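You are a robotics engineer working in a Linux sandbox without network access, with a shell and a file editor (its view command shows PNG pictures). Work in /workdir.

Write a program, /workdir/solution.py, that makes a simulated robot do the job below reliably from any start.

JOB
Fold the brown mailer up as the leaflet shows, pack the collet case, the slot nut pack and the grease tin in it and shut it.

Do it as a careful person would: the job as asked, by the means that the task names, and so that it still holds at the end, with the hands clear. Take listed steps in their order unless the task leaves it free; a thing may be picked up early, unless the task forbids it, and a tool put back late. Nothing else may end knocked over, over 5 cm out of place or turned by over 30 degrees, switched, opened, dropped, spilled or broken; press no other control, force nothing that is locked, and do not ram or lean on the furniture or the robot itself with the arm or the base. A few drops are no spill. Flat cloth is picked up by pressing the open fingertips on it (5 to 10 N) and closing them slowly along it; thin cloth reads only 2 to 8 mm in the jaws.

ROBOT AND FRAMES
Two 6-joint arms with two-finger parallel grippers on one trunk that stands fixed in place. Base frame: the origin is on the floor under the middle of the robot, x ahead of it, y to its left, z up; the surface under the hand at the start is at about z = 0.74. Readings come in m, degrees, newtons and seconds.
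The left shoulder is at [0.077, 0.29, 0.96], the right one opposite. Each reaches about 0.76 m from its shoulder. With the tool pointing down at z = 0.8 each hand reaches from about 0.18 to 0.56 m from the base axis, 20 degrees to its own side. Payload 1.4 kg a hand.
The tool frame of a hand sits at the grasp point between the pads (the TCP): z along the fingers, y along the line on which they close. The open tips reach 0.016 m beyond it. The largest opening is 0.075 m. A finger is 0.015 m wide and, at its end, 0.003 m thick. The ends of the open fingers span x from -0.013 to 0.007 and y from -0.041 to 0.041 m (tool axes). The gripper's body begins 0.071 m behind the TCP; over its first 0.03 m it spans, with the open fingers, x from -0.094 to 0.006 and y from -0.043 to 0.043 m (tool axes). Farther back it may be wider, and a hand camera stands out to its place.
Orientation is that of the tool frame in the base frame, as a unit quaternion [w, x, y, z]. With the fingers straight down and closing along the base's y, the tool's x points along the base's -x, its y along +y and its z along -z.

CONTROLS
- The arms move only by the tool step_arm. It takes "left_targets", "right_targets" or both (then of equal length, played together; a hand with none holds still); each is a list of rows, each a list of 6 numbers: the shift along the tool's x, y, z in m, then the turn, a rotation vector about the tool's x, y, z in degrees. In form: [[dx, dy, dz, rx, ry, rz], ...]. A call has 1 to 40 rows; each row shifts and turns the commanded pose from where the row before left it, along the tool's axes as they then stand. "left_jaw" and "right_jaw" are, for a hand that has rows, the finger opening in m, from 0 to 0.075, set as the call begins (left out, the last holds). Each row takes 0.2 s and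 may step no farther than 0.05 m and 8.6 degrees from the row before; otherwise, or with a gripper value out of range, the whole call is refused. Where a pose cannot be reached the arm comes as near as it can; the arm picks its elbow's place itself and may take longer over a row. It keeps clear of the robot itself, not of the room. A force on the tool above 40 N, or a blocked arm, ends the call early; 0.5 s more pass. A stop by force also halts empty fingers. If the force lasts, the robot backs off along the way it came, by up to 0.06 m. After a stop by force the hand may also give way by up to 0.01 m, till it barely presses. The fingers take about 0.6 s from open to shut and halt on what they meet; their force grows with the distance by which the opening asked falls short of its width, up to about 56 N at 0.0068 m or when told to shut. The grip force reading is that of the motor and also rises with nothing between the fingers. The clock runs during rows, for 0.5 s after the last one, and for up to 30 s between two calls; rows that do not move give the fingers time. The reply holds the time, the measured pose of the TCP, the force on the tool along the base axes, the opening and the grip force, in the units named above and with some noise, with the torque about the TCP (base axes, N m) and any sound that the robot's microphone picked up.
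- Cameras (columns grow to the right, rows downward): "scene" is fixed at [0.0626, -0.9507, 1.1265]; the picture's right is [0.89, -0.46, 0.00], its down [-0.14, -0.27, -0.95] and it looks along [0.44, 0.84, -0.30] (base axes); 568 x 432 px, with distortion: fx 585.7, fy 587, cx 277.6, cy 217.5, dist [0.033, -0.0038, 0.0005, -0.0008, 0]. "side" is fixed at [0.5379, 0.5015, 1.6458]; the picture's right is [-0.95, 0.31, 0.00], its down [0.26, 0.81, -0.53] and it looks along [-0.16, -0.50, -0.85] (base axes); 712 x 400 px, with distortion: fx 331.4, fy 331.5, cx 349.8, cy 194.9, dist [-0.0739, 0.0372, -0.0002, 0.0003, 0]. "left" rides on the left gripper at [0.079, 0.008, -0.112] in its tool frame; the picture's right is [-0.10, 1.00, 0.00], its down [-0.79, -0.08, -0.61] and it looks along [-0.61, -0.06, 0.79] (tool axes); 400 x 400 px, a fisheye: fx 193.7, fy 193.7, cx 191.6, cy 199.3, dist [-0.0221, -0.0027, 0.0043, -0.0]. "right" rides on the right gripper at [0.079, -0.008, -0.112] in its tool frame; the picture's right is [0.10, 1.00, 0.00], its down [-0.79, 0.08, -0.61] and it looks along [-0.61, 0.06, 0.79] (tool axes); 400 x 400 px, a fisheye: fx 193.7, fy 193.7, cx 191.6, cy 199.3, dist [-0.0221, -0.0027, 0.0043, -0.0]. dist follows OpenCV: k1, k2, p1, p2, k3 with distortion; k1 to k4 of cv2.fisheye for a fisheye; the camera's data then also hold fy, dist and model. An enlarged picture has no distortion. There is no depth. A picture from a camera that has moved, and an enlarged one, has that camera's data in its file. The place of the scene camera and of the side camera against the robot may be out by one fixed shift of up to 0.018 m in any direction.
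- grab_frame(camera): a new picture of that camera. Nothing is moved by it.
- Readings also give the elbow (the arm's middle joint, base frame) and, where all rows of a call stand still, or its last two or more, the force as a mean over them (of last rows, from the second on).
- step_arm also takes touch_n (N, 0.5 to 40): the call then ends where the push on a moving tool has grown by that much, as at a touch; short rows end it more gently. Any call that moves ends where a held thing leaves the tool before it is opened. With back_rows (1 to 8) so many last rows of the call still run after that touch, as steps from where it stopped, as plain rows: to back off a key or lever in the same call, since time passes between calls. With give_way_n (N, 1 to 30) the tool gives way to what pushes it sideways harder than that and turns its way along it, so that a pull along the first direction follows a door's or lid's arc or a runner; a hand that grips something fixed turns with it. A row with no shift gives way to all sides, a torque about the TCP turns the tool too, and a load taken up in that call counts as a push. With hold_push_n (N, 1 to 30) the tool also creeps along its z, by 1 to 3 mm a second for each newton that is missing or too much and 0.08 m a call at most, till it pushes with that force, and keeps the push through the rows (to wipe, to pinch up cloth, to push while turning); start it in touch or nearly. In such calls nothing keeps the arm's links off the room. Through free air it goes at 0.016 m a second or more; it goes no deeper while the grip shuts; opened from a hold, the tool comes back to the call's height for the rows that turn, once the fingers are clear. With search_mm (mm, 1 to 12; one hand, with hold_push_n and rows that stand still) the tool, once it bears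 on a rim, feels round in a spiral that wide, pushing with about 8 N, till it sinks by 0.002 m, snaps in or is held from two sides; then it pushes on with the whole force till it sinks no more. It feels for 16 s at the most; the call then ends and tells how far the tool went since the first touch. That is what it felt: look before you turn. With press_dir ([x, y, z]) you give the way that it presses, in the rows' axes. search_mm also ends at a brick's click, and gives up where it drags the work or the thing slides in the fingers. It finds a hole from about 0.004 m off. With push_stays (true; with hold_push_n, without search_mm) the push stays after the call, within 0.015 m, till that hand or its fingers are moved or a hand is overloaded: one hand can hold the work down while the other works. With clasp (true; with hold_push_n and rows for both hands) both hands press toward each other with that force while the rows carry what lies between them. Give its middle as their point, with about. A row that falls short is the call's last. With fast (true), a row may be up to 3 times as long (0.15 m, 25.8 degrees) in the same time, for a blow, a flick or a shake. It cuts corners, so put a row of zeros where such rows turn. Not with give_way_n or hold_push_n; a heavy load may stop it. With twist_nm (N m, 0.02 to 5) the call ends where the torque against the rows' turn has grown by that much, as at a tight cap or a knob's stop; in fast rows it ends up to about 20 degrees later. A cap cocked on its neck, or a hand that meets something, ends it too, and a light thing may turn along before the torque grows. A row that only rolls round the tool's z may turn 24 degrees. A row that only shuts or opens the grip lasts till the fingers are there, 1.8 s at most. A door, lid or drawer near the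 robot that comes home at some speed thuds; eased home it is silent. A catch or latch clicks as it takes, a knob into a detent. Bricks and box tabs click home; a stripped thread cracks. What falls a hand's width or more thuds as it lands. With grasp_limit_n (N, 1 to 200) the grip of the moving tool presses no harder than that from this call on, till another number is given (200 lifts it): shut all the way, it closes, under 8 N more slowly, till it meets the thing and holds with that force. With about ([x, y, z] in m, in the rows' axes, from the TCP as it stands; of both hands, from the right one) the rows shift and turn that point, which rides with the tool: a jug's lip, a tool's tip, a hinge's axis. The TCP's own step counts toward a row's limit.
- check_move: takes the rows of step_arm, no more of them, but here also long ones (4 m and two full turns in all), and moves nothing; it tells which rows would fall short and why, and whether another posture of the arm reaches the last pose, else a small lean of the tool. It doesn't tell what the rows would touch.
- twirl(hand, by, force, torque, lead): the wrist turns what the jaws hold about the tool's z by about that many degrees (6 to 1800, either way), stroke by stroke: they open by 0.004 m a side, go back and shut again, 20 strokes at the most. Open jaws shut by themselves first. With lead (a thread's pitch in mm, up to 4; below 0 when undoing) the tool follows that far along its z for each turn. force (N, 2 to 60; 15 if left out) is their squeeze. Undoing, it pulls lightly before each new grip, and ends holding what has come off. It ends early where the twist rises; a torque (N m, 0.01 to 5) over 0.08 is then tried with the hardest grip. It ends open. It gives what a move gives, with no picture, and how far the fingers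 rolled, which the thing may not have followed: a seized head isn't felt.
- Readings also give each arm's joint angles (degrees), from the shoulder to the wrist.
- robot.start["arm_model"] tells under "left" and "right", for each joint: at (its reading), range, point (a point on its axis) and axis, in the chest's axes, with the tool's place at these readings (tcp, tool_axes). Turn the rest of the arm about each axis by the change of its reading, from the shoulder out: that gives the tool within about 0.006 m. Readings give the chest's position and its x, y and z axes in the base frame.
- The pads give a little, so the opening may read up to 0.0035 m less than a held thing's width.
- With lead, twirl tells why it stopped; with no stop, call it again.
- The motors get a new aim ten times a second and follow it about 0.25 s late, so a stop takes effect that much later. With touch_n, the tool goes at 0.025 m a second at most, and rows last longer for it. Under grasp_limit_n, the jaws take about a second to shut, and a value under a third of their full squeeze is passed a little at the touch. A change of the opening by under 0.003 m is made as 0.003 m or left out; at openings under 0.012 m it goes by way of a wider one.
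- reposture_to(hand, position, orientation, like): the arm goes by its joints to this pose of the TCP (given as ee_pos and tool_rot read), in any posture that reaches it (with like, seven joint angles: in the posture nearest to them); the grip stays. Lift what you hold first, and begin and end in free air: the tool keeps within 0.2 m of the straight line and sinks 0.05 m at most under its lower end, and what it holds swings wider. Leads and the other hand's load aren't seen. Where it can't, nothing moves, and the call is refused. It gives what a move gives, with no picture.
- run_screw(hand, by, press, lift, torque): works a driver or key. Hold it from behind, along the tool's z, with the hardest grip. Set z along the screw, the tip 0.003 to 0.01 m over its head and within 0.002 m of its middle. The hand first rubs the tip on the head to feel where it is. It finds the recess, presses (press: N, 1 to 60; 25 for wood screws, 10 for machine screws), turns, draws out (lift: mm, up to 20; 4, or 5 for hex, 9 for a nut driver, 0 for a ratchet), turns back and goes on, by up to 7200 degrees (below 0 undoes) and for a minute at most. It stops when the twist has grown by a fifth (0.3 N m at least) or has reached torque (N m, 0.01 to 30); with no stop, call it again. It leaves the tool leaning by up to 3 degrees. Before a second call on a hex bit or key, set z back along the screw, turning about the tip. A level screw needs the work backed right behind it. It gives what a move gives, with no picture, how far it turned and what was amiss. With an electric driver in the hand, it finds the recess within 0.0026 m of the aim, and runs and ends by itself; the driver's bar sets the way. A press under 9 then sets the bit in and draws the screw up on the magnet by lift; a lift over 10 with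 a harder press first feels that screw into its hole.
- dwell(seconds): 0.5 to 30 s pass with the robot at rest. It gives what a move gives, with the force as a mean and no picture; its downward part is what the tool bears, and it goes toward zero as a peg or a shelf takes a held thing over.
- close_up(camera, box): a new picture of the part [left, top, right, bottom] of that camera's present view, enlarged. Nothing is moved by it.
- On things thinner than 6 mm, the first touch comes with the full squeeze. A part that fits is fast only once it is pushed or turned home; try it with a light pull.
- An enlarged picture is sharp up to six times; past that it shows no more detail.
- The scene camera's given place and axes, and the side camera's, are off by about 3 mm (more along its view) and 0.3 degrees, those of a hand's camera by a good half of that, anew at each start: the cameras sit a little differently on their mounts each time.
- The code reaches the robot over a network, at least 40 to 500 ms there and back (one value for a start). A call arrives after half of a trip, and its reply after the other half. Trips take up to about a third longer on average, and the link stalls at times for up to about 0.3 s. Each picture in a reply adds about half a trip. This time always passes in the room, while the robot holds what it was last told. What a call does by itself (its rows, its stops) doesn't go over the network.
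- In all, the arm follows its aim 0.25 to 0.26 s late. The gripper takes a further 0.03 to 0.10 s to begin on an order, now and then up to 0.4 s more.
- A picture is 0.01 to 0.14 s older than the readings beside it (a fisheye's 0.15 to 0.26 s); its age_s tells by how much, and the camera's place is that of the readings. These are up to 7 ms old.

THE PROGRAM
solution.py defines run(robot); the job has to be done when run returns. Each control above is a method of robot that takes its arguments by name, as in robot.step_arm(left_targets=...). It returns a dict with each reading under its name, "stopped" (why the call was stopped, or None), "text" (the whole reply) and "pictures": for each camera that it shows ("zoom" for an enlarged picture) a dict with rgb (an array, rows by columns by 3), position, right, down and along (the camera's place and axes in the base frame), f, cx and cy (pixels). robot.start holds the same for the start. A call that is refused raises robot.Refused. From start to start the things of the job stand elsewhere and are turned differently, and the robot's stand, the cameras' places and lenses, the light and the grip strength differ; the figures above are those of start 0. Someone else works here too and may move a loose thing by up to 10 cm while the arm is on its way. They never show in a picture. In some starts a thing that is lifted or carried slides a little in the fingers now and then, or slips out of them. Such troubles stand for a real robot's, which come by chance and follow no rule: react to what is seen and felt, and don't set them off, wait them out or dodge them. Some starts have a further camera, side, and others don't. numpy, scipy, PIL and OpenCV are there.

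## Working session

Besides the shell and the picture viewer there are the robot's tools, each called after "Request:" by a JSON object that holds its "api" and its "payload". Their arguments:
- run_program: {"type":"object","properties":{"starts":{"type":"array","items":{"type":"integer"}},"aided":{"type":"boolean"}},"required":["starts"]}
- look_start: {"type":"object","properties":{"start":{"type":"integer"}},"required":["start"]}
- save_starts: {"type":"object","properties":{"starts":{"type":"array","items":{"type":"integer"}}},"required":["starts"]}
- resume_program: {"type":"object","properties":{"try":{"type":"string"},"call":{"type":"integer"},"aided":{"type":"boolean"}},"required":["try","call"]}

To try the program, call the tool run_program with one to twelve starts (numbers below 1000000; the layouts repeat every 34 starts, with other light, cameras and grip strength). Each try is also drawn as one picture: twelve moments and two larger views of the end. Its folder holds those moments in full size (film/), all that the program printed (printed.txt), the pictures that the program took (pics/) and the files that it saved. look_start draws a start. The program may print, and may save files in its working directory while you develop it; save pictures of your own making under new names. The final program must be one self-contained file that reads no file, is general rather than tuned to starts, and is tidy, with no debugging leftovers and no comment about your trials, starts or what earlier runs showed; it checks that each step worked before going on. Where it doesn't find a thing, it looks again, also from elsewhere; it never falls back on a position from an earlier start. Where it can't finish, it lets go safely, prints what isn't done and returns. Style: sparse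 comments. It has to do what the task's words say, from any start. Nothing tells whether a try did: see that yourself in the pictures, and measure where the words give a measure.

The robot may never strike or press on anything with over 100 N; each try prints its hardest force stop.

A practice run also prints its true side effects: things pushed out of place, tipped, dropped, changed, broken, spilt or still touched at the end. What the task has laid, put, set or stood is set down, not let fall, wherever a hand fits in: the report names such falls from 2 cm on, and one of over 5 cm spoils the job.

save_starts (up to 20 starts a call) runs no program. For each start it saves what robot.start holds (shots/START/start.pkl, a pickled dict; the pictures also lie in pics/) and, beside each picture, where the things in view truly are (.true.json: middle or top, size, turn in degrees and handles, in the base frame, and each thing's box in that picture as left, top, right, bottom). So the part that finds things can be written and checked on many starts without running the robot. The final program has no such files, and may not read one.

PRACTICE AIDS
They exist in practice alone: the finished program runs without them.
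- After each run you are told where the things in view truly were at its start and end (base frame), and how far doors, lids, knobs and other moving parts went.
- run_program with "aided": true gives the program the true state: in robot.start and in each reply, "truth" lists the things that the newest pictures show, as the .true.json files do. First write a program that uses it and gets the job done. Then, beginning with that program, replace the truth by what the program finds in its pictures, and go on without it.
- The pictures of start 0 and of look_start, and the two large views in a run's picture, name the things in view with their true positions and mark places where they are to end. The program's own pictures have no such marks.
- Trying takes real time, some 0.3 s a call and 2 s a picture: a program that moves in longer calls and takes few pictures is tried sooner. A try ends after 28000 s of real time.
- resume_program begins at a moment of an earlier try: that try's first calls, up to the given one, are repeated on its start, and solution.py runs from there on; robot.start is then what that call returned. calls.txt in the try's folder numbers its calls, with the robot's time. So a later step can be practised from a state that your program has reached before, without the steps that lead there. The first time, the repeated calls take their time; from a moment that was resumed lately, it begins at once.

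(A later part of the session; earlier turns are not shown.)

Request:
{"api": "run_program", "payload": {"starts": [428,429,431,432,434,435,437,438,440,441,443,444], "aided": true}}

```text
start 428: the program ran to its end; ended at 1068 s after 897 calls; force stops 0; side effects: none; picture: runs/170_start428/film.png
truly, at the start (base frame, m): brown mailer middle [0.394, -0.172, 0.741], turned -45.0 degrees; collet case middle [0.29, -0.43, 0.75], turned 151.0 degrees; brown mailer inside top [0.397, -0.169, 0.743], turned -45.0 degrees; slot nut pack middle [0.32, -0.34, 0.751], turned 151.0 degrees; grease tin middle [0.322, 0.186, 0.749], turned 108.0 degrees; brown mailer left inner wall middle [0.268, -0.045, 0.741], turned to 0.0 degrees (shut 90.0, open 0.0); brown mailer left wall top middle [0.288, -0.066, 0.741], turned to 0.0 degrees (shut 90.0, open 0.0); brown mailer left outer wall middle [0.309, -0.087, 0.741], turned to -0.0 degrees (shut 90.0, open 0.0); brown mailer left back ear middle [0.37, -0.036, 0.741], turned to 0.0 degrees (shut 90.0, open 0.0); brown mailer left front ear middle [0.258, -0.147, 0.741], turned to -0.0 degrees (shut 90.0, open 0.0); brown mailer front wall middle [0.337, -0.229, 0.741], turned to 0.0 degrees (shut 90.0, open 0.0); brown mailer right front ear middle [0.418, -0.308, 0.741], turned to -0.0 degrees (shut 90.0, open 0.0); brown mailer left lid wing middle [0.436, 0.013, 0.741], turned to 0.0 degrees (shut 90.0, open 0.0); brown mailer back wall middle [0.451, -0.115, 0.741], turned to -0.0 degrees (shut 90.0, open 0.0); brown mailer right outer wall middle [0.478, -0.257, 0.741], turned to -0.0 degrees (shut 90.0, open 0.0); brown mailer lid middle [0.507, -0.06, 0.741], turned to -0.0 degrees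 (shut 90.0, open 0.0)
truly, at the end (base frame, m): brown mailer middle [0.403, 0.035, 0.741], turned -87.0 degrees; collet case middle [0.402, -0.017, 0.753], turned -178.0 degrees; brown mailer inside top [0.407, 0.035, 0.743], turned -87.0 degrees; slot nut pack middle [0.394, 0.08, 0.754], turned -177.0 degrees; grease tin middle [0.393, 0.037, 0.752], turned 157.0 degrees; brown mailer left wall top middle [0.399, 0.125, 0.794], turned to 93.5 degrees (shut 90.0, open 0.0); brown mailer left front ear middle [0.368, 0.123, 0.767], turned to 89.5 degrees (shut 90.0, open 0.0); brown mailer left outer wall middle [0.399, 0.128, 0.768], turned to 89.5 degrees (shut 90.0, open 0.0); brown mailer left lid wing middle [0.399, 0.117, 0.773], turned to 88.7 degrees (shut 90.0, open 0.0); brown mailer left inner wall middle [0.399, 0.121, 0.768], turned to 85.7 degrees (shut 90.0, open 0.0); brown mailer left back ear middle [0.429, 0.126, 0.766], turned to 89.5 degrees (shut 90.0, open 0.0); brown mailer right wall top middle [0.407, -0.055, 0.794], turned to 93.3 degrees (shut 90.0, open 0.0); brown mailer right front ear middle [0.376, -0.057, 0.767], turned to 89.5 degrees (shut 90.0, open 0.0); brown mailer right outer wall middle [0.407, -0.059, 0.768], turned to 89.5 degrees (shut 90.0, open 0.0); brown mailer right inner wall middle [0.407, -0.052, 0.768], turned to 85.9 degrees (shut 90.0, open 0.0); brown mailer right lid wing middle [0.407, -0.048, 0.773], turned to 88.7 degrees (shut 90.0, open 0.0)
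truly, parts that move: brown mailer left inner wall turns from 90 (shut) to 0 (open) degrees: 0 at the start, 0 to 109.8 on the way, 85.7 at the end; brown mailer left wall top turns from 90 (shut) to 0 (open) degrees: 0 at the start, 0 to 98.7 on the way, 93.5 at the end; brown mailer left outer wall turns from 90 (shut) to 0 (open) degrees: -0 at the start, -3.4 to 90.5 on the way, 89.5 at the end; brown mailer left back ear turns from 90 (shut) to 0 (open) degrees: 0 at the start, -4.5 to 135.1 on the way, 89.5 at the end; brown mailer left front ear turns from 90 (shut) to 0 (open) degrees: -0 at the start, -5 to 141.6 on the way, 89.5 at the end; brown mailer front wall turns from 90 (shut) to 0 (open) degrees: 0 at the start, 0 to 139.3 on the way, 89 at the end; brown mailer right front ear turns from 90 (shut) to 0 (open) degrees: -0 at the start, -9.7 to 143.1 on the way, 89.5 at the end; brown mailer left lid wing turns from 90 (shut) to 0 (open) degrees: 0 at the start, -6.3 to 91.7 on the way, 88.7 at the end
[885] off | 403,35 y-87.5 t0 
[889] seen [396.3  34.5 -87.9] err [-6.7 -0.5 -0.4] lid=91/82 topL=94/78 innerL=86/100 topR=93/78 innerR=86/100
== saved z at call 889 t=1061

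start 429: the program ran to its end; ended at 890 s after 739 calls; force stops 0; side effects: none; picture: runs/170_start429/film.png
truly, at the start (base frame, m): brown mailer middle [0.497, 0.041, 0.741], turned -106.0 degrees; collet case middle [0.365, -0.292, 0.75], turned -133.0 degrees; brown mailer inside top [0.501, 0.04, 0.743], turned -106.0 degrees; slot nut pack middle [0.443, -0.323, 0.751], turned 101.0 degrees; grease tin middle [0.566, 0.313, 0.749], turned -154.0 degrees; brown mailer right front ear middle [0.389, -0.046, 0.741], turned to -0.0 degrees (shut 90.0, open 0.0); brown mailer right inner wall middle [0.447, -0.131, 0.741], turned to 0.0 degrees (shut 90.0, open 0.0); brown mailer right wall top middle [0.455, -0.103, 0.741], turned to 0.0 degrees (shut 90.0, open 0.0); brown mailer right outer wall middle [0.464, -0.074, 0.741], turned to -0.0 degrees (shut 90.0, open 0.0); brown mailer front wall middle [0.42, 0.064, 0.741], turned to 0.0 degrees (shut 90.0, open 0.0); brown mailer right back ear middle [0.542, -0.09, 0.741], turned to 0.0 degrees (shut 90.0, open 0.0); brown mailer back wall middle [0.574, 0.019, 0.741], turned to -0.0 degrees (shut 90.0, open 0.0); door lever middle [0.706, 0.661, 1.021], turned to -0.0 degrees (shut 0.0, open 40.0); brown mailer right lid wing middle [0.623, -0.1, 0.741], turned to 0.0 degrees (shut 90.0, open 0.0); brown mailer left front ear middle [0.452, 0.172, 0.741], turned to -0.0 degrees (shut 90.0, open 0.0); brown mailer left inner wall middle [0.546, 0.214, 0.741], turned to 0.0 degrees (shut 90.0, open 0.0)
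truly, at the end (base frame, m): brown mailer middle [0.402, 0.022, 0.741], turned -91.0 degrees; collet case middle [0.4, -0.03, 0.753], turned 179.0 degrees; brown mailer inside top [0.406, 0.022, 0.743], turned -91.0 degrees; slot nut pack middle [0.398, 0.078, 0.754], turned 168.0 degrees; grease tin middle [0.39, 0.024, 0.752], turned -154.0 degrees; brown mailer left wall top middle [0.403, 0.113, 0.794], turned to 93.6 degrees (shut 90.0, open 0.0); brown mailer left front ear middle [0.373, 0.113, 0.767], turned to 89.5 degrees (shut 90.0, open 0.0); brown mailer left outer wall middle [0.404, 0.116, 0.768], turned to 89.5 degrees (shut 90.0, open 0.0); brown mailer left lid wing middle [0.403, 0.105, 0.773], turned to 88.7 degrees (shut 90.0, open 0.0); brown mailer left inner wall middle [0.403, 0.109, 0.768], turned to 85.6 degrees (shut 90.0, open 0.0); brown mailer left back ear middle [0.433, 0.112, 0.766], turned to 89.5 degrees (shut 90.0, open 0.0); brown mailer right wall top middle [0.4, -0.068, 0.794], turned to 93.4 degrees (shut 90.0, open 0.0); brown mailer right front ear middle [0.37, -0.067, 0.767], turned to 89.5 degrees (shut 90.0, open 0.0); brown mailer right outer wall middle [0.4, -0.071, 0.768], turned to 89.5 degrees (shut 90.0, open 0.0); brown mailer right inner wall middle [0.401, -0.064, 0.768], turned to 85.8 degrees (shut 90.0, open 0.0); brown mailer right lid wing middle [0.401, -0.06, 0.773], turned to 88.7 degrees (shut 90.0, open 0.0)
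truly, parts that move: brown mailer right front ear turns from 90 (shut) to 0 (open) degrees: -0 at the start, -9.6 to 142 on the way, 89.5 at the end; brown mailer right inner wall turns from 90 (shut) to 0 (open) degrees: 0 at the start, -0.3 to 109.9 on the way, 85.8 at the end; brown mailer right wall top turns from 90 (shut) to 0 (open) degrees: 0 at the start, -0.4 to 95 on the way, 93.4 at the end; brown mailer right outer wall turns from 90 (shut) to 0 (open) degrees: -0 at the start, -0.2 to 90.5 on the way, 89.5 at the end; brown mailer front wall turns from 90 (shut) to 0 (open) degrees: 0 at the start, 0 to 139.3 on the way, 89.1 at the end; brown mailer right back ear turns from 90 (shut) to 0 (open) degrees: 0 at the start, -1.2 to 134.8 on the way, 89.5 at the end; brown mailer back wall turns from 90 (shut) to 0 (open) degrees: -0 at the start, -0 to 91.5 on the way, 91.4 at the end; door lever turns from 0 (shut) to 40 (open) degrees: -0 at the start, -0 to -0 on the way, -0 at the end
[727] off | 402,22 y-90.9 t0 
[731] seen [396.   28.9 -89.7] err [-6.   6.9  1.4] lid=91/83 topL=94/80 innerL=86/99 topR=93/79 innerR=86/100
== saved z at call 731 t=884

start 431: the program ran to its end; ended at 1114 s after 937 calls; force stops 1, the hardest at 40 N; side effects: none; picture: runs/170_start431/film.png
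truly, at the start (base frame, m): brown mailer middle [0.562, 0.044, 0.741], turned 112.0 degrees; collet case middle [0.43, -0.187, 0.75], turned 170.0 degrees; brown mailer inside top [0.558, 0.043, 0.743], turned 112.0 degrees; slot nut pack middle [0.442, -0.283, 0.751], turned 119.0 degrees; grease tin middle [0.354, 0.423, 0.749], turned 92.0 degrees; brown mailer right lid wing middle [0.375, 0.078, 0.741], turned to 0.0 degrees (shut 90.0, open 0.0); brown mailer right back ear middle [0.446, 0.12, 0.741], turned to 0.0 degrees (shut 90.0, open 0.0); brown mailer tuck flap middle [0.344, -0.044, 0.741], turned to -0.0 degrees (shut 90.0, open 0.0); brown mailer right inner wall middle [0.495, 0.21, 0.741], turned to 0.0 degrees (shut 90.0, open 0.0); brown mailer right wall top middle [0.506, 0.183, 0.741], turned to 0.0 degrees (shut 90.0, open 0.0); brown mailer right outer wall middle [0.517, 0.156, 0.741], turned to -0.0 degrees (shut 90.0, open 0.0); brown mailer left lid wing middle [0.451, -0.11, 0.741], turned to 0.0 degrees (shut 90.0, open 0.0); brown mailer lid middle [0.414, -0.015, 0.741], turned to -0.0 degrees (shut 90.0, open 0.0); brown mailer back wall middle [0.487, 0.014, 0.741], turned to -0.0 degrees (shut 90.0, open 0.0); brown mailer right front ear middle [0.593, 0.179, 0.741], turned to -0.0 degrees (shut 90.0, open 0.0); brown mailer left back ear middle [0.531, -0.09, 0.741], turned to 0.0 degrees (shut 90.0, open 0.0)
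truly, at the end (base frame, m): brown mailer middle [0.405, 0.031, 0.741], turned -92.0 degrees; collet case middle [0.403, -0.021, 0.753], turned 179.0 degrees; brown mailer inside top [0.409, 0.03, 0.743], turned -92.0 degrees; slot nut pack middle [0.401, 0.075, 0.754], turned 178.0 degrees; grease tin middle [0.4, 0.032, 0.752], turned 90.0 degrees; brown mailer left wall top middle [0.409, 0.121, 0.794], turned to 93.5 degrees (shut 90.0, open 0.0); brown mailer left front ear middle [0.378, 0.122, 0.767], turned to 89.5 degrees (shut 90.0, open 0.0); brown mailer left outer wall middle [0.409, 0.124, 0.768], turned to 89.5 degrees (shut 90.0, open 0.0); brown mailer left lid wing middle [0.409, 0.113, 0.773], turned to 88.8 degrees (shut 90.0, open 0.0); brown mailer left inner wall middle [0.409, 0.117, 0.768], turned to 85.7 degrees (shut 90.0, open 0.0); brown mailer left back ear middle [0.439, 0.119, 0.766], turned to 89.5 degrees (shut 90.0, open 0.0); brown mailer right wall top middle [0.401, -0.06, 0.794], turned to 93.4 degrees (shut 90.0, open 0.0); brown mailer right front ear middle [0.371, -0.058, 0.767], turned to 89.5 degrees (shut 90.0, open 0.0); brown mailer right outer wall middle [0.401, -0.063, 0.768], turned to 89.5 degrees (shut 90.0, open 0.0); brown mailer lid middle [0.406, 0.031, 0.792], turned to 91.1 degrees (shut 90.0, open 0.0); brown mailer front wall middle [0.351, 0.033, 0.768], turned to 89.0 degrees (shut 90.0, open 0.0)
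truly, parts that move: brown mailer right lid wing turns from 90 (shut) to 0 (open) degrees: 0 at the start, 0 to 90.5 on the way, 88.7 at the end; brown mailer right back ear turns from 90 (shut) to 0 (open) degrees: 0 at the start, -1.2 to 134 on the way, 89.5 at the end; brown mailer tuck flap turns from 90 (shut) to 0 (open) degrees: -0 at the start, -0 to 134.2 on the way, 88.4 at the end; brown mailer right inner wall turns from 90 (shut) to 0 (open) degrees: 0 at the start, 0 to 109.8 on the way, 85.8 at the end; brown mailer right wall top turns from 90 (shut) to 0 (open) degrees: 0 at the start, 0 to 95 on the way, 93.4 at the end; brown mailer right outer wall turns from 90 (shut) to 0 (open) degrees: -0 at the start, -0 to 90.5 on the way, 89.5 at the end; brown mailer left lid wing turns from 90 (shut) to 0 (open) degrees: 0 at the start, -5.1 to 92.8 on the way, 88.8 at the end; brown mailer lid turns from 90 (shut) to 0 (open) degrees: -0 at the start, -1.5 to 91.1 on the way, 91.1 at the end
[925] off | 405,31 y-92.5 t0 
[929] seen [400.   35.8 -91.8] err [-5.   4.8  0.6] lid=91/84 topL=94/80 innerL=86/100 topR=93/80 innerR=86/100
== saved z at call 929 t=1107

start 432: the program ran to its end; ended at 1122 s after 872 calls; force stops 0; side effects: none; picture: runs/170_start432/film.png
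truly, at the start (base frame, m): brown mailer middle [0.498, 0.036, 0.741], turned -31.0 degrees; collet case middle [0.424, -0.156, 0.75], turned 157.0 degrees; brown mailer inside top [0.5, 0.039, 0.743], turned -31.0 degrees; slot nut pack middle [0.52, -0.168, 0.751], turned -5.0 degrees; grease tin middle [0.371, 0.281, 0.749], turned 132.0 degrees; brown mailer left inner wall middle [0.344, 0.129, 0.741], turned to 0.0 degrees (shut 90.0, open 0.0); brown mailer left wall top middle [0.369, 0.113, 0.741], turned to 0.0 degrees (shut 90.0, open 0.0); brown mailer left back ear middle [0.441, 0.162, 0.741], turned to 0.0 degrees (shut 90.0, open 0.0); brown mailer left outer wall middle [0.395, 0.098, 0.741], turned to -0.0 degrees (shut 90.0, open 0.0); brown mailer left lid wing middle [0.494, 0.226, 0.741], turned to 0.0 degrees (shut 90.0, open 0.0); brown mailer left front ear middle [0.36, 0.027, 0.741], turned to -0.0 degrees (shut 90.0, open 0.0); brown mailer front wall middle [0.456, -0.033, 0.741], turned to 0.0 degrees (shut 90.0, open 0.0); brown mailer back wall middle [0.539, 0.105, 0.741], turned to -0.0 degrees (shut 90.0, open 0.0); brown mailer right front ear middle [0.554, -0.09, 0.741], turned to -0.0 degrees (shut 90.0, open 0.0); brown mailer lid middle [0.58, 0.172, 0.741], turned to -0.0 degrees (shut 90.0, open 0.0); brown mailer tuck flap middle [0.619, 0.237, 0.741], turned to -0.0 degrees (shut 90.0, open 0.0)
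truly, at the end (base frame, m): brown mailer middle [0.397, 0.022, 0.741], turned -89.0 degrees; collet case middle [0.394, -0.029, 0.753], turned -180.0 degrees; brown mailer inside top [0.401, 0.022, 0.743], turned -89.0 degrees; slot nut pack middle [0.391, 0.076, 0.754], turned -4.0 degrees; grease tin middle [0.387, 0.026, 0.752], turned 133.0 degrees; brown mailer left wall top middle [0.396, 0.112, 0.794], turned to 93.5 degrees (shut 90.0, open 0.0); brown mailer left front ear middle [0.365, 0.112, 0.767], turned to 89.5 degrees (shut 90.0, open 0.0); brown mailer left outer wall middle [0.396, 0.116, 0.768], turned to 89.5 degrees (shut 90.0, open 0.0); brown mailer left lid wing middle [0.396, 0.105, 0.773], turned to 88.7 degrees (shut 90.0, open 0.0); brown mailer left inner wall middle [0.396, 0.109, 0.768], turned to 85.7 degrees (shut 90.0, open 0.0); brown mailer left back ear middle [0.426, 0.113, 0.766], turned to 89.5 degrees (shut 90.0, open 0.0); brown mailer right wall top middle [0.398, -0.068, 0.794], turned to 93.5 degrees (shut 90.0, open 0.0); brown mailer right front ear middle [0.367, -0.068, 0.767], turned to 89.5 degrees (shut 90.0, open 0.0); brown mailer right outer wall middle [0.398, -0.071, 0.768], turned to 89.5 degrees (shut 90.0, open 0.0); brown mailer right inner wall middle [0.398, -0.064, 0.768], turned to 85.7 degrees (shut 90.0, open 0.0); brown mailer right lid wing middle [0.398, -0.06, 0.773], turned to 88.7 degrees (shut 90.0, open 0.0)
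truly, parts that move: brown mailer left inner wall turns from 90 (shut) to 0 (open) degrees: 0 at the start, -0.1 to 106.1 on the way, 85.7 at the end; brown mailer left wall top turns from 90 (shut) to 0 (open) degrees: 0 at the start, -0.1 to 98.6 on the way, 93.5 at the end; brown mailer left back ear turns from 90 (shut) to 0 (open) degrees: 0 at the start, -4.4 to 133.9 on the way, 89.5 at the end; brown mailer left outer wall turns from 90 (shut) to 0 (open) degrees: -0 at the start, -1 to 90.5 on the way, 89.5 at the end; brown mailer left lid wing turns from 90 (shut) to 0 (open) degrees: 0 at the start, -6.5 to 92.6 on the way, 88.7 at the end; brown mailer left front ear turns from 90 (shut) to 0 (open) degrees: -0 at the start, -5.7 to 143.6 on the way, 89.5 at the end; brown mailer front wall turns from 90 (shut) to 0 (open) degrees: 0 at the start, -0.1 to 139.6 on the way, 89.1 at the end; brown mailer back wall turns from 90 (shut) to 0 (open) degrees: -0 at the start, -0 to 91.5 on the way, 91.4 at the end
[860] off | 397,22 y-89.4 t0 
[864] seen [393.6  25.7 -88.5] err [-3.4  3.7  0.9] lid=91/83 topL=94/80 innerL=86/99 topR=94/79 innerR=86/100
== saved z at call 864 t=1114

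start 434: the program ran to its end; ended at 1072 s after 933 calls; force stops 1, the hardest at 40 N; side effects: none; picture: runs/170_start434/film.png
truly, at the start (base frame, m): brown mailer middle [0.385, 0.098, 0.741], turned -134.0 degrees; collet case middle [0.434, -0.309, 0.75], turned 35.0 degrees; brown mailer inside top [0.388, 0.096, 0.743], turned -134.0 degrees; slot nut pack middle [0.397, -0.187, 0.751], turned 177.0 degrees; grease tin middle [0.376, 0.295, 0.749], turned 112.0 degrees; brown mailer front wall middle [0.327, 0.154, 0.741], turned to 0.0 degrees (shut 90.0, open 0.0); brown mailer right front ear middle [0.25, 0.071, 0.741], turned to -0.0 degrees (shut 90.0, open 0.0); brown mailer right outer wall middle [0.302, 0.012, 0.741], turned to -0.0 degrees (shut 90.0, open 0.0); brown mailer right wall top middle [0.282, -0.01, 0.741], turned to 0.0 degrees (shut 90.0, open 0.0); brown mailer left front ear middle [0.406, 0.235, 0.741], turned to -0.0 degrees (shut 90.0, open 0.0); brown mailer back wall middle [0.444, 0.043, 0.741], turned to -0.0 degrees (shut 90.0, open 0.0); brown mailer right inner wall middle [0.262, -0.031, 0.741], turned to 0.0 degrees (shut 90.0, open 0.0); brown mailer left outer wall middle [0.468, 0.185, 0.741], turned to -0.0 degrees (shut 90.0, open 0.0); brown mailer right back ear middle [0.364, -0.038, 0.741], turned to 0.0 degrees (shut 90.0, open 0.0); brown mailer left wall top middle [0.489, 0.207, 0.741], turned to 0.0 degrees (shut 90.0, open 0.0); brown mailer right lid wing middle [0.432, -0.086, 0.741], turned to 0.0 degrees (shut 90.0, open 0.0)
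truly, at the end (base frame, m): brown mailer middle [0.404, 0.031, 0.741], turned -88.0 degrees; collet case middle [0.405, -0.02, 0.753], turned 4.0 degrees; brown mailer inside top [0.408, 0.031, 0.743], turned -88.0 degrees; slot nut pack middle [0.403, 0.085, 0.754], turned 174.0 degrees; grease tin middle [0.393, 0.035, 0.752], turned 120.0 degrees; brown mailer left wall top middle [0.402, 0.121, 0.794], turned to 93.4 degrees (shut 90.0, open 0.0); brown mailer left front ear middle [0.371, 0.12, 0.767], turned to 89.5 degrees (shut 90.0, open 0.0); brown mailer left outer wall middle [0.402, 0.124, 0.768], turned to 89.5 degrees (shut 90.0, open 0.0); brown mailer left lid wing middle [0.402, 0.113, 0.773], turned to 88.7 degrees (shut 90.0, open 0.0); brown mailer left inner wall middle [0.402, 0.117, 0.768], turned to 85.8 degrees (shut 90.0, open 0.0); brown mailer left back ear middle [0.432, 0.122, 0.766], turned to 89.5 degrees (shut 90.0, open 0.0); brown mailer right wall top middle [0.407, -0.059, 0.794], turned to 93.2 degrees (shut 90.0, open 0.0); brown mailer right front ear middle [0.376, -0.06, 0.767], turned to 89.5 degrees (shut 90.0, open 0.0); brown mailer right outer wall middle [0.407, -0.063, 0.768], turned to 89.5 degrees (shut 90.0, open 0.0); leaflet middle [0.621, -0.427, 0.873], turned -93.0 degrees; brown mailer right inner wall middle [0.407, -0.055, 0.768], turned to 86.0 degrees (shut 90.0, open 0.0)
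truly, parts that move: brown mailer front wall turns from 90 (shut) to 0 (open) degrees: 0 at the start, 0 to 139.3 on the way, 89.1 at the end; brown mailer right front ear turns from 90 (shut) to 0 (open) degrees: -0 at the start, -9.6 to 139.8 on the way, 89.5 at the end; brown mailer right outer wall turns from 90 (shut) to 0 (open) degrees: -0 at the start, -0.1 to 90.5 on the way, 89.5 at the end; brown mailer right wall top turns from 90 (shut) to 0 (open) degrees: 0 at the start, 0 to 94.9 on the way, 93.2 at the end; brown mailer left front ear turns from 90 (shut) to 0 (open) degrees: -0 at the start, -5.4 to 142 on the way, 89.5 at the end; brown mailer back wall turns from 90 (shut) to 0 (open) degrees: -0 at the start, -0 to 91.5 on the way, 91.4 at the end; brown mailer right inner wall turns from 90 (shut) to 0 (open) degrees: 0 at the start, 0 to 114.5 on the way, 86 at the end; brown mailer left outer wall turns from 90 (shut) to 0 (open) degrees: -0 at the start, -4.2 to 90.7 on the way, 89.5 at the end
[921] off | 404,31 y-88.5 t0 
[925] seen [398.6  35.4 -87.7] err [-5.4  4.4  0.7] lid=91/83 topL=93/79 innerL=86/100 topR=93/79 innerR=86/100
== saved z at call 925 t=1065

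start 435: the program ran to its end; ended at 933 s after 791 calls; force stops 0; side effects: none; picture: runs/170_start435/film.png
truly, at the start (base frame, m): brown mailer middle [0.358, 0.118, 0.741], turned -72.0 degrees; collet case middle [0.443, -0.135, 0.75], turned -24.0 degrees; brown mailer inside top [0.362, 0.119, 0.743], turned -72.0 degrees; slot nut pack middle [0.323, -0.162, 0.751], turned 126.0 degrees; grease tin middle [0.3, 0.427, 0.749], turned -115.0 degrees; brown mailer left back ear middle [0.399, 0.25, 0.741], turned to 0.0 degrees (shut 90.0, open 0.0); brown mailer left wall top middle [0.313, 0.261, 0.741], turned to 0.0 degrees (shut 90.0, open 0.0); brown mailer left inner wall middle [0.304, 0.289, 0.741], turned to 0.0 degrees (shut 90.0, open 0.0); brown mailer left outer wall middle [0.322, 0.233, 0.741], turned to -0.0 degrees (shut 90.0, open 0.0); brown mailer right front ear middle [0.317, -0.014, 0.741], turned to -0.0 degrees (shut 90.0, open 0.0); brown mailer left lid wing middle [0.48, 0.263, 0.741], turned to 0.0 degrees (shut 90.0, open 0.0); brown mailer front wall middle [0.282, 0.094, 0.741], turned to 0.0 degrees (shut 90.0, open 0.0); brown mailer right outer wall middle [0.395, 0.004, 0.741], turned to -0.0 degrees (shut 90.0, open 0.0); brown mailer right wall top middle [0.404, -0.025, 0.741], turned to 0.0 degrees (shut 90.0, open 0.0); brown mailer back wall middle [0.435, 0.143, 0.741], turned to -0.0 degrees (shut 90.0, open 0.0); brown mailer left front ear middle [0.248, 0.202, 0.741], turned to -0.0 degrees (shut 90.0, open 0.0)
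truly, at the end (base frame, m): brown mailer middle [0.405, 0.023, 0.741], turned -87.0 degrees; collet case middle [0.407, -0.027, 0.753], turned 3.0 degrees; brown mailer inside top [0.409, 0.024, 0.743], turned -87.0 degrees; slot nut pack middle [0.398, 0.08, 0.754], turned -176.0 degrees; grease tin middle [0.395, 0.027, 0.752], turned -51.0 degrees; brown mailer left wall top middle [0.4, 0.113, 0.794], turned to 93.5 degrees (shut 90.0, open 0.0); brown mailer left front ear middle [0.369, 0.112, 0.767], turned to 89.5 degrees (shut 90.0, open 0.0); brown mailer left outer wall middle [0.4, 0.117, 0.768], turned to 89.5 degrees (shut 90.0, open 0.0); brown mailer left lid wing middle [0.401, 0.106, 0.773], turned to 88.7 degrees (shut 90.0, open 0.0); brown mailer left inner wall middle [0.4, 0.11, 0.768], turned to 85.7 degrees (shut 90.0, open 0.0); brown mailer left back ear middle [0.43, 0.115, 0.766], turned to 89.5 degrees (shut 90.0, open 0.0); leaflet middle [0.594, -0.397, 0.873], turned -90.0 degrees; brown mailer right wall top middle [0.411, -0.067, 0.794], turned to 93.4 degrees (shut 90.0, open 0.0); brown mailer right front ear middle [0.38, -0.068, 0.767], turned to 89.5 degrees (shut 90.0, open 0.0); brown mailer right outer wall middle [0.411, -0.07, 0.768], turned to 89.5 degrees (shut 90.0, open 0.0); brown mailer right inner wall middle [0.411, -0.063, 0.768], turned to 85.9 degrees (shut 90.0, open 0.0)
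truly, parts that move: brown mailer left back ear turns from 90 (shut) to 0 (open) degrees: 0 at the start, -4.7 to 136.9 on the way, 89.5 at the end; brown mailer left wall top turns from 90 (shut) to 0 (open) degrees: 0 at the start, -0.4 to 98.7 on the way, 93.5 at the end; brown mailer left inner wall turns from 90 (shut) to 0 (open) degrees: 0 at the start, -0.3 to 100.6 on the way, 85.7 at the end; brown mailer left outer wall turns from 90 (shut) to 0 (open) degrees: -0 at the start, -2 to 90.7 on the way, 89.5 at the end; brown mailer right front ear turns from 90 (shut) to 0 (open) degrees: -0 at the start, -9.4 to 143.8 on the way, 89.5 at the end; brown mailer left lid wing turns from 90 (shut) to 0 (open) degrees: 0 at the start, -6.5 to 90.2 on the way, 88.7 at the end; brown mailer front wall turns from 90 (shut) to 0 (open) degrees: 0 at the start, 0 to 139.2 on the way, 89.1 at the end; brown mailer right outer wall turns from 90 (shut) to 0 (open) degrees: -0 at the start, -0.2 to 90.5 on the way, 89.5 at the end
[779] off | 405,23 y-87.0 t0 
[783] seen [400.2  24.5 -86.5] err [-4.8  1.5  0.1] lid=91/83 topL=94/81 innerL=86/99 topR=93/80 innerR=86/99
== saved z at call 783 t=926

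start 437: the program ran to its end; ended at 1002 s after 845 calls; force stops 0; side effects: none; picture: runs/170_start437/film.png
truly, at the start (base frame, m): brown mailer middle [0.377, 0.004, 0.741], turned -114.0 degrees; collet case middle [0.439, -0.248, 0.75], turned -118.0 degrees; brown mailer inside top [0.381, 0.002, 0.743], turned -114.0 degrees; slot nut pack middle [0.344, -0.27, 0.751], turned -30.0 degrees; grease tin middle [0.379, 0.264, 0.749], turned -1.0 degrees; brown mailer left front ear middle [0.351, 0.139, 0.741], turned to -0.0 degrees (shut 90.0, open 0.0); brown mailer front wall middle [0.304, 0.036, 0.741], turned to 0.0 degrees (shut 90.0, open 0.0); brown mailer left outer wall middle [0.426, 0.114, 0.741], turned to -0.0 degrees (shut 90.0, open 0.0); brown mailer left wall top middle [0.438, 0.141, 0.741], turned to 0.0 degrees (shut 90.0, open 0.0); brown mailer left inner wall middle [0.45, 0.168, 0.741], turned to 0.0 degrees (shut 90.0, open 0.0); brown mailer right inner wall middle [0.305, -0.16, 0.741], turned to 0.0 degrees (shut 90.0, open 0.0); brown mailer right wall top middle [0.317, -0.133, 0.741], turned to 0.0 degrees (shut 90.0, open 0.0); brown mailer right outer wall middle [0.329, -0.106, 0.741], turned to -0.0 degrees (shut 90.0, open 0.0); brown mailer left back ear middle [0.496, 0.076, 0.741], turned to 0.0 degrees (shut 90.0, open 0.0); brown mailer right front ear middle [0.259, -0.068, 0.741], turned to -0.0 degrees (shut 90.0, open 0.0); brown mailer back wall middle [0.451, -0.029, 0.741], turned to -0.0 degrees (shut 90.0, open 0.0)
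truly, at the end (base frame, m): brown mailer middle [0.392, 0.021, 0.741], turned -88.0 degrees; collet case middle [0.392, -0.029, 0.753], turned -177.0 degrees; brown mailer inside top [0.396, 0.021, 0.743], turned -88.0 degrees; slot nut pack middle [0.387, 0.075, 0.754], turned -4.0 degrees; grease tin middle [0.382, 0.023, 0.752], turned -11.0 degrees; brown mailer left wall top middle [0.389, 0.111, 0.794], turned to 93.5 degrees (shut 90.0, open 0.0); brown mailer left front ear middle [0.358, 0.11, 0.767], turned to 89.5 degrees (shut 90.0, open 0.0); brown mailer left outer wall middle [0.389, 0.114, 0.768], turned to 89.5 degrees (shut 90.0, open 0.0); brown mailer left lid wing middle [0.389, 0.103, 0.773], turned to 88.7 degrees (shut 90.0, open 0.0); brown mailer left inner wall middle [0.389, 0.107, 0.768], turned to 85.8 degrees (shut 90.0, open 0.0); brown mailer left back ear middle [0.419, 0.112, 0.766], turned to 89.5 degrees (shut 90.0, open 0.0); brown mailer right wall top middle [0.396, -0.069, 0.794], turned to 93.6 degrees (shut 90.0, open 0.0); brown mailer right front ear middle [0.365, -0.07, 0.767], turned to 89.5 degrees (shut 90.0, open 0.0); brown mailer right outer wall middle [0.396, -0.072, 0.768], turned to 89.5 degrees (shut 90.0, open 0.0); brown mailer right inner wall middle [0.395, -0.065, 0.768], turned to 85.6 degrees (shut 90.0, open 0.0); brown mailer right lid wing middle [0.395, -0.061, 0.773], turned to 88.7 degrees (shut 90.0, open 0.0)
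truly, parts that move: brown mailer left front ear turns from 90 (shut) to 0 (open) degrees: -0 at the start, -5.9 to 141.6 on the way, 89.5 at the end; brown mailer front wall turns from 90 (shut) to 0 (open) degrees: 0 at the start, 0 to 139.6 on the way, 89.1 at the end; brown mailer left outer wall turns from 90 (shut) to 0 (open) degrees: -0 at the start, -2.5 to 90.7 on the way, 89.5 at the end; brown mailer left wall top turns from 90 (shut) to 0 (open) degrees: 0 at the start, -0.3 to 95 on the way, 93.5 at the end; brown mailer left inner wall turns from 90 (shut) to 0 (open) degrees: 0 at the start, -0.2 to 109 on the way, 85.8 at the end; brown mailer right inner wall turns from 90 (shut) to 0 (open) degrees: 0 at the start, -0.3 to 109.7 on the way, 85.6 at the end; brown mailer right wall top turns from 90 (shut) to 0 (open) degrees: 0 at the start, -0.3 to 95 on the way, 93.6 at the end; brown mailer right outer wall turns from 90 (shut) to 0 (open) degrees: -0 at the start, -0 to 90.5 on the way, 89.5 at the end
[833] off | 392,21 y-88.2 t0 
[837] seen [389.3  31.2 -85.9] err [-2.7 10.2  2. ] lid=91/83 topL=94/80 innerL=86/99 topR=94/80 innerR=86/99
== saved z at call 837 t=994

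start 438: the program ran to its end; ended at 947 s after 833 calls; force stops 0; side effects: none; picture: runs/170_start438/film.png
truly, at the start (base frame, m): brown mailer middle [0.414, -0.024, 0.741], turned -75.0 degrees; collet case middle [0.446, -0.271, 0.75], turned -7.0 degrees; brown mailer inside top [0.417, -0.023, 0.743], turned -75.0 degrees; slot nut pack middle [0.618, -0.183, 0.751], turned 167.0 degrees; grease tin middle [0.639, 0.202, 0.749], turned -146.0 degrees; brown mailer right front ear middle [0.367, -0.154, 0.741], turned to -0.0 degrees (shut 90.0, open 0.0); brown mailer left front ear middle [0.307, 0.065, 0.741], turned to -0.0 degrees (shut 90.0, open 0.0); brown mailer left wall top middle [0.374, 0.121, 0.741], turned to 0.0 degrees (shut 90.0, open 0.0); brown mailer left outer wall middle [0.382, 0.092, 0.741], turned to -0.0 degrees (shut 90.0, open 0.0); brown mailer left inner wall middle [0.367, 0.149, 0.741], turned to 0.0 degrees (shut 90.0, open 0.0); brown mailer right outer wall middle [0.445, -0.14, 0.741], turned to -0.0 degrees (shut 90.0, open 0.0); brown mailer right wall top middle [0.453, -0.169, 0.741], turned to 0.0 degrees (shut 90.0, open 0.0); brown mailer right inner wall middle [0.46, -0.197, 0.741], turned to 0.0 degrees (shut 90.0, open 0.0); brown mailer front wall middle [0.336, -0.045, 0.741], turned to 0.0 degrees (shut 90.0, open 0.0); brown mailer left back ear middle [0.46, 0.106, 0.741], turned to 0.0 degrees (shut 90.0, open 0.0); brown mailer right back ear middle [0.52, -0.113, 0.741], turned to 0.0 degrees (shut 90.0, open 0.0)
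truly, at the end (base frame, m): brown mailer middle [0.396, 0.032, 0.741], turned -87.0 degrees; collet case middle [0.397, -0.019, 0.753], turned 2.0 degrees; brown mailer inside top [0.4, 0.033, 0.743], turned -87.0 degrees; slot nut pack middle [0.392, 0.074, 0.754], turned -177.0 degrees; grease tin middle [0.386, 0.032, 0.752], turned -144.0 degrees; brown mailer left wall top middle [0.392, 0.123, 0.794], turned to 93.5 degrees (shut 90.0, open 0.0); brown mailer left front ear middle [0.361, 0.121, 0.767], turned to 89.5 degrees (shut 90.0, open 0.0); brown mailer left outer wall middle [0.392, 0.126, 0.768], turned to 89.5 degrees (shut 90.0, open 0.0); brown mailer left lid wing middle [0.392, 0.115, 0.773], turned to 88.7 degrees (shut 90.0, open 0.0); brown mailer left inner wall middle [0.392, 0.119, 0.768], turned to 85.7 degrees (shut 90.0, open 0.0); brown mailer left back ear middle [0.422, 0.124, 0.766], turned to 89.5 degrees (shut 90.0, open 0.0); brown mailer right wall top middle [0.4, -0.058, 0.794], turned to 93.6 degrees (shut 90.0, open 0.0); brown mailer right front ear middle [0.37, -0.059, 0.767], turned to 89.5 degrees (shut 90.0, open 0.0); brown mailer right outer wall middle [0.401, -0.061, 0.768], turned to 89.5 degrees (shut 90.0, open 0.0); brown mailer right inner wall middle [0.4, -0.054, 0.768], turned to 85.7 degrees (shut 90.0, open 0.0); brown mailer right lid wing middle [0.4, -0.05, 0.773], turned to 88.7 degrees (shut 90.0, open 0.0)
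truly, parts that move: brown mailer right front ear turns from 90 (shut) to 0 (open) degrees: -0 at the start, -10.3 to 146.2 on the way, 89.5 at the end; brown mailer left front ear turns from 90 (shut) to 0 (open) degrees: -0 at the start, -5.8 to 144.1 on the way, 89.5 at the end; brown mailer left wall top turns from 90 (shut) to 0 (open) degrees: 0 at the start, -0.2 to 98.6 on the way, 93.5 at the end; brown mailer left outer wall turns from 90 (shut) to 0 (open) degrees: -0 at the start, -5 to 90.5 on the way, 89.5 at the end; brown mailer left inner wall turns from 90 (shut) to 0 (open) degrees: 0 at the start, -0.2 to 110.9 on the way, 85.7 at the end; brown mailer right outer wall turns from 90 (shut) to 0 (open) degrees: -0 at the start, -0.1 to 90.5 on the way, 89.5 at the end; brown mailer right wall top turns from 90 (shut) to 0 (open) degrees: 0 at the start, -0.3 to 95 on the way, 93.6 at the end; brown mailer right inner wall turns from 90 (shut) to 0 (open) degrees: 0 at the start, -0.2 to 109.8 on the way, 85.7 at the end
[821] off | 396,32 y-87.5 t0 
[825] seen [394.5  30.6 -87.4] err [-1.5 -1.4 -0.2] lid=91/83 topL=94/80 innerL=86/99 topR=94/80 innerR=86/99
== saved z at call 825 t=940

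start 440: the program ran to its end; ended at 1098 s after 760 calls; force stops 0; side effects: none; picture: runs/170_start440/film.png
truly, at the start (base frame, m): brown mailer middle [0.42, 0.022, 0.741], turned -68.0 degrees; collet case middle [0.411, -0.319, 0.75], turned 84.0 degrees; brown mailer inside top [0.424, 0.024, 0.743], turned -68.0 degrees; slot nut pack middle [0.32, -0.344, 0.751], turned 93.0 degrees; grease tin middle [0.485, 0.312, 0.749], turned 114.0 degrees; brown mailer left front ear middle [0.304, 0.097, 0.741], turned to -0.0 degrees (shut 90.0, open 0.0); brown mailer left outer wall middle [0.375, 0.133, 0.741], turned to -0.0 degrees (shut 90.0, open 0.0); brown mailer left wall top middle [0.363, 0.161, 0.741], turned to 0.0 degrees (shut 90.0, open 0.0); brown mailer left inner wall middle [0.352, 0.188, 0.741], turned to 0.0 degrees (shut 90.0, open 0.0); brown mailer front wall middle [0.346, -0.009, 0.741], turned to 0.0 degrees (shut 90.0, open 0.0); brown mailer left back ear middle [0.45, 0.157, 0.741], turned to 0.0 degrees (shut 90.0, open 0.0); brown mailer back wall middle [0.495, 0.053, 0.741], turned to -0.0 degrees (shut 90.0, open 0.0); brown mailer right front ear middle [0.39, -0.113, 0.741], turned to -0.0 degrees (shut 90.0, open 0.0); brown mailer left lid wing middle [0.53, 0.177, 0.741], turned to 0.0 degrees (shut 90.0, open 0.0); brown mailer right outer wall middle [0.466, -0.089, 0.741], turned to -0.0 degrees (shut 90.0, open 0.0); brown mailer lid middle [0.568, 0.083, 0.741], turned to -0.0 degrees (shut 90.0, open 0.0)
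truly, at the end (base frame, m): brown mailer middle [0.392, 0.046, 0.741], turned -89.0 degrees; collet case middle [0.39, -0.009, 0.753], turned 0.0 degrees; brown mailer inside top [0.396, 0.046, 0.743], turned -89.0 degrees; slot nut pack middle [0.388, 0.098, 0.754], turned 177.0 degrees; grease tin middle [0.384, 0.046, 0.752], turned 115.0 degrees; brown mailer left wall top middle [0.39, 0.136, 0.794], turned to 93.1 degrees (shut 90.0, open 0.0); brown mailer left front ear middle [0.359, 0.135, 0.767], turned to 89.5 degrees (shut 90.0, open 0.0); brown mailer left outer wall middle [0.39, 0.139, 0.768], turned to 89.5 degrees (shut 90.0, open 0.0); brown mailer left lid wing middle [0.39, 0.128, 0.773], turned to 88.7 degrees (shut 90.0, open 0.0); brown mailer left inner wall middle [0.39, 0.132, 0.768], turned to 86.1 degrees (shut 90.0, open 0.0); brown mailer left back ear middle [0.42, 0.136, 0.766], turned to 89.5 degrees (shut 90.0, open 0.0); leaflet middle [0.567, -0.476, 0.873], turned -88.0 degrees; brown mailer right wall top middle [0.394, -0.045, 0.794], turned to 93.5 degrees (shut 90.0, open 0.0); brown mailer right front ear middle [0.363, -0.045, 0.767], turned to 89.5 degrees (shut 90.0, open 0.0); brown mailer lid middle [0.392, 0.046, 0.792], turned to 91.1 degrees (shut 90.0, open 0.0); brown mailer right outer wall middle [0.394, -0.048, 0.768], turned to 89.5 degrees (shut 90.0, open 0.0)
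truly, parts that move: brown mailer left front ear turns from 90 (shut) to 0 (open) degrees: -0 at the start, -6.2 to 143.3 on the way, 89.5 at the end; brown mailer left outer wall turns from 90 (shut) to 0 (open) degrees: -0 at the start, -1 to 90.7 on the way, 89.5 at the end; brown mailer left wall top turns from 90 (shut) to 0 (open) degrees: 0 at the start, -0.1 to 98.6 on the way, 93.1 at the end; brown mailer left inner wall turns from 90 (shut) to 0 (open) degrees: 0 at the start, -0.1 to 109.3 on the way, 86.1 at the end; brown mailer front wall turns from 90 (shut) to 0 (open) degrees: 0 at the start, 0 to 139.6 on the way, 89 at the end; brown mailer left back ear turns from 90 (shut) to 0 (open) degrees: 0 at the start, -4.4 to 133.7 on the way, 89.5 at the end; brown mailer back wall turns from 90 (shut) to 0 (open) degrees: -0 at the start, -0 to 91.5 on the way, 91.4 at the end; brown mailer right front ear turns from 90 (shut) to 0 (open) degrees: -0 at the start, -10.3 to 143.9 on the way, 89.5 at the end
[748] off | 392,46 y-88.8 t0 
[752] seen [390.6  40.8 -89.6] err [-1.4 -5.2 -0.8] lid=91/83 topL=93/79 innerL=86/100 topR=94/80 innerR=86/99
== saved z at call 752 t=1088

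start 441: the program ran to its end; ended at 1091 s after 871 calls; force stops 0; side effects: none; picture: runs/170_start441/film.png
truly, at the start (base frame, m): brown mailer middle [0.423, 0.1, 0.741], turned -17.0 degrees; collet case middle [0.279, -0.213, 0.75], turned -39.0 degrees; brown mailer inside top [0.424, 0.103, 0.743], turned -17.0 degrees; slot nut pack middle [0.311, -0.092, 0.751], turned -16.0 degrees; grease tin middle [0.442, 0.42, 0.749], turned -53.0 degrees; brown mailer left lid wing middle [0.374, 0.283, 0.741], turned to 0.0 degrees (shut 90.0, open 0.0); brown mailer left back ear middle [0.338, 0.209, 0.741], turned to 0.0 degrees (shut 90.0, open 0.0); brown mailer lid middle [0.47, 0.252, 0.741], turned to -0.0 degrees (shut 90.0, open 0.0); brown mailer back wall middle [0.447, 0.177, 0.741], turned to -0.0 degrees (shut 90.0, open 0.0); brown mailer left outer wall middle [0.308, 0.135, 0.741], turned to -0.0 degrees (shut 90.0, open 0.0); brown mailer left wall top middle [0.28, 0.144, 0.741], turned to 0.0 degrees (shut 90.0, open 0.0); brown mailer left inner wall middle [0.252, 0.153, 0.741], turned to 0.0 degrees (shut 90.0, open 0.0); brown mailer tuck flap middle [0.492, 0.324, 0.741], turned to -0.0 degrees (shut 90.0, open 0.0); brown mailer left front ear middle [0.291, 0.058, 0.741], turned to -0.0 degrees (shut 90.0, open 0.0); brown mailer right lid wing middle [0.567, 0.223, 0.741], turned to 0.0 degrees (shut 90.0, open 0.0); brown mailer front wall middle [0.399, 0.023, 0.741], turned to 0.0 degrees (shut 90.0, open 0.0)
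truly, at the end (base frame, m): brown mailer middle [0.393, 0.027, 0.741], turned -87.0 degrees; collet case middle [0.392, -0.027, 0.753], turned 3.0 degrees; brown mailer inside top [0.397, 0.027, 0.743], turned -87.0 degrees; slot nut pack middle [0.383, 0.08, 0.754], turned 0.0 degrees; brown mailer left wall top middle [0.388, 0.117, 0.794], turned to 93.5 degrees (shut 90.0, open 0.0); brown mailer left front ear middle [0.357, 0.115, 0.767], turned to 89.5 degrees (shut 90.0, open 0.0); brown mailer left outer wall middle [0.388, 0.12, 0.768], turned to 89.5 degrees (shut 90.0, open 0.0); brown mailer left lid wing middle [0.389, 0.109, 0.773], turned to 88.7 degrees (shut 90.0, open 0.0); brown mailer left inner wall middle [0.388, 0.113, 0.768], turned to 85.7 degrees (shut 90.0, open 0.0); brown mailer left back ear middle [0.418, 0.118, 0.766], turned to 89.5 degrees (shut 90.0, open 0.0); brown mailer right wall top middle [0.398, -0.063, 0.794], turned to 93.4 degrees (shut 90.0, open 0.0); leaflet middle [0.591, -0.44, 0.873], turned -91.0 degrees; brown mailer right front ear middle [0.367, -0.065, 0.767], turned to 89.5 degrees (shut 90.0, open 0.0); brown mailer right outer wall middle [0.398, -0.067, 0.768], turned to 89.5 degrees (shut 90.0, open 0.0); brown mailer lid middle [0.393, 0.027, 0.792], turned to 91.1 degrees (shut 90.0, open 0.0); brown mailer right inner wall middle [0.398, -0.059, 0.768], turned to 85.9 degrees (shut 90.0, open 0.0)
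truly, parts that move: brown mailer left lid wing turns from 90 (shut) to 0 (open) degrees: 0 at the start, -6.3 to 90.6 on the way, 88.7 at the end; brown mailer left back ear turns from 90 (shut) to 0 (open) degrees: 0 at the start, -4.6 to 136.6 on the way, 89.5 at the end; brown mailer lid turns from 90 (shut) to 0 (open) degrees: -0 at the start, -1.3 to 91.1 on the way, 91.1 at the end; brown mailer back wall turns from 90 (shut) to 0 (open) degrees: -0 at the start, -0 to 91.5 on the way, 91.4 at the end; brown mailer left outer wall turns from 90 (shut) to 0 (open) degrees: -0 at the start, -2.8 to 90.7 on the way, 89.5 at the end; brown mailer left wall top turns from 90 (shut) to 0 (open) degrees: 0 at the start, 0 to 98.6 on the way, 93.5 at the end; brown mailer left inner wall turns from 90 (shut) to 0 (open) degrees: 0 at the start, 0 to 100.1 on the way, 85.7 at the end; brown mailer tuck flap turns from 90 (shut) to 0 (open) degrees: -0 at the start, -0 to 134.9 on the way, 88.4 at the end
[859] off | 393,27 y-86.9 t0 
[863] seen [395.6  36.2 -85.7] err [2.6 9.2 1.3] lid=91/83 topL=94/80 innerL=86/100 topR=93/79 innerR=86/100
== saved z at call 863 t=1084

start 443: the program ran to its end; ended at 1096 s after 883 calls; force stops 0; side effects: none; picture: runs/170_start443/film.png
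truly, at the start (base frame, m): brown mailer middle [0.347, -0.02, 0.741], turned -66.0 degrees; collet case middle [0.295, -0.468, 0.75], turned 141.0 degrees; brown mailer inside top [0.351, -0.019, 0.743], turned -66.0 degrees; slot nut pack middle [0.256, -0.348, 0.751], turned 100.0 degrees; grease tin middle [0.246, 0.261, 0.749], turned -39.0 degrees; brown mailer front wall middle [0.274, -0.053, 0.741], turned to 0.0 degrees (shut 90.0, open 0.0); brown mailer left front ear middle [0.229, 0.051, 0.741], turned to -0.0 degrees (shut 90.0, open 0.0); brown mailer left outer wall middle [0.298, 0.089, 0.741], turned to -0.0 degrees (shut 90.0, open 0.0); brown mailer left wall top middle [0.286, 0.117, 0.741], turned to 0.0 degrees (shut 90.0, open 0.0); brown mailer right front ear middle [0.321, -0.156, 0.741], turned to -0.0 degrees (shut 90.0, open 0.0); brown mailer left inner wall middle [0.274, 0.143, 0.741], turned to 0.0 degrees (shut 90.0, open 0.0); brown mailer right inner wall middle [0.42, -0.184, 0.741], turned to 0.0 degrees (shut 90.0, open 0.0); brown mailer left back ear middle [0.373, 0.115, 0.741], turned to 0.0 degrees (shut 90.0, open 0.0); brown mailer back wall middle [0.421, 0.012, 0.741], turned to -0.0 degrees (shut 90.0, open 0.0); brown mailer right wall top middle [0.408, -0.157, 0.741], turned to 0.0 degrees (shut 90.0, open 0.0); brown mailer right outer wall middle [0.396, -0.13, 0.741], turned to -0.0 degrees (shut 90.0, open 0.0)
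truly, at the end (base frame, m): brown mailer middle [0.405, 0.03, 0.741], turned -89.0 degrees; collet case middle [0.399, -0.023, 0.753], turned 0.0 degrees; brown mailer inside top [0.409, 0.03, 0.743], turned -89.0 degrees; slot nut pack middle [0.394, 0.085, 0.754], turned 173.0 degrees; grease tin middle [0.397, 0.032, 0.752], turned -128.0 degrees; brown mailer left wall top middle [0.404, 0.121, 0.794], turned to 93.6 degrees (shut 90.0, open 0.0); leaflet middle [0.465, -0.536, 0.873], turned -90.0 degrees; brown mailer left front ear middle [0.373, 0.12, 0.767], turned to 89.5 degrees (shut 90.0, open 0.0); brown mailer left outer wall middle [0.404, 0.124, 0.768], turned to 89.5 degrees (shut 90.0, open 0.0); brown mailer left lid wing middle [0.404, 0.113, 0.773], turned to 88.7 degrees (shut 90.0, open 0.0); brown mailer left inner wall middle [0.404, 0.117, 0.768], turned to 85.7 degrees (shut 90.0, open 0.0); brown mailer left back ear middle [0.433, 0.121, 0.766], turned to 89.5 degrees (shut 90.0, open 0.0); brown mailer right wall top middle [0.407, -0.06, 0.794], turned to 93.9 degrees (shut 90.0, open 0.0); brown mailer right outer wall middle [0.407, -0.063, 0.768], turned to 89.5 degrees (shut 90.0, open 0.0); brown mailer right inner wall middle [0.407, -0.056, 0.768], turned to 85.3 degrees (shut 90.0, open 0.0); brown mailer right lid wing middle [0.407, -0.052, 0.773], turned to 88.7 degrees (shut 90.0, open 0.0)
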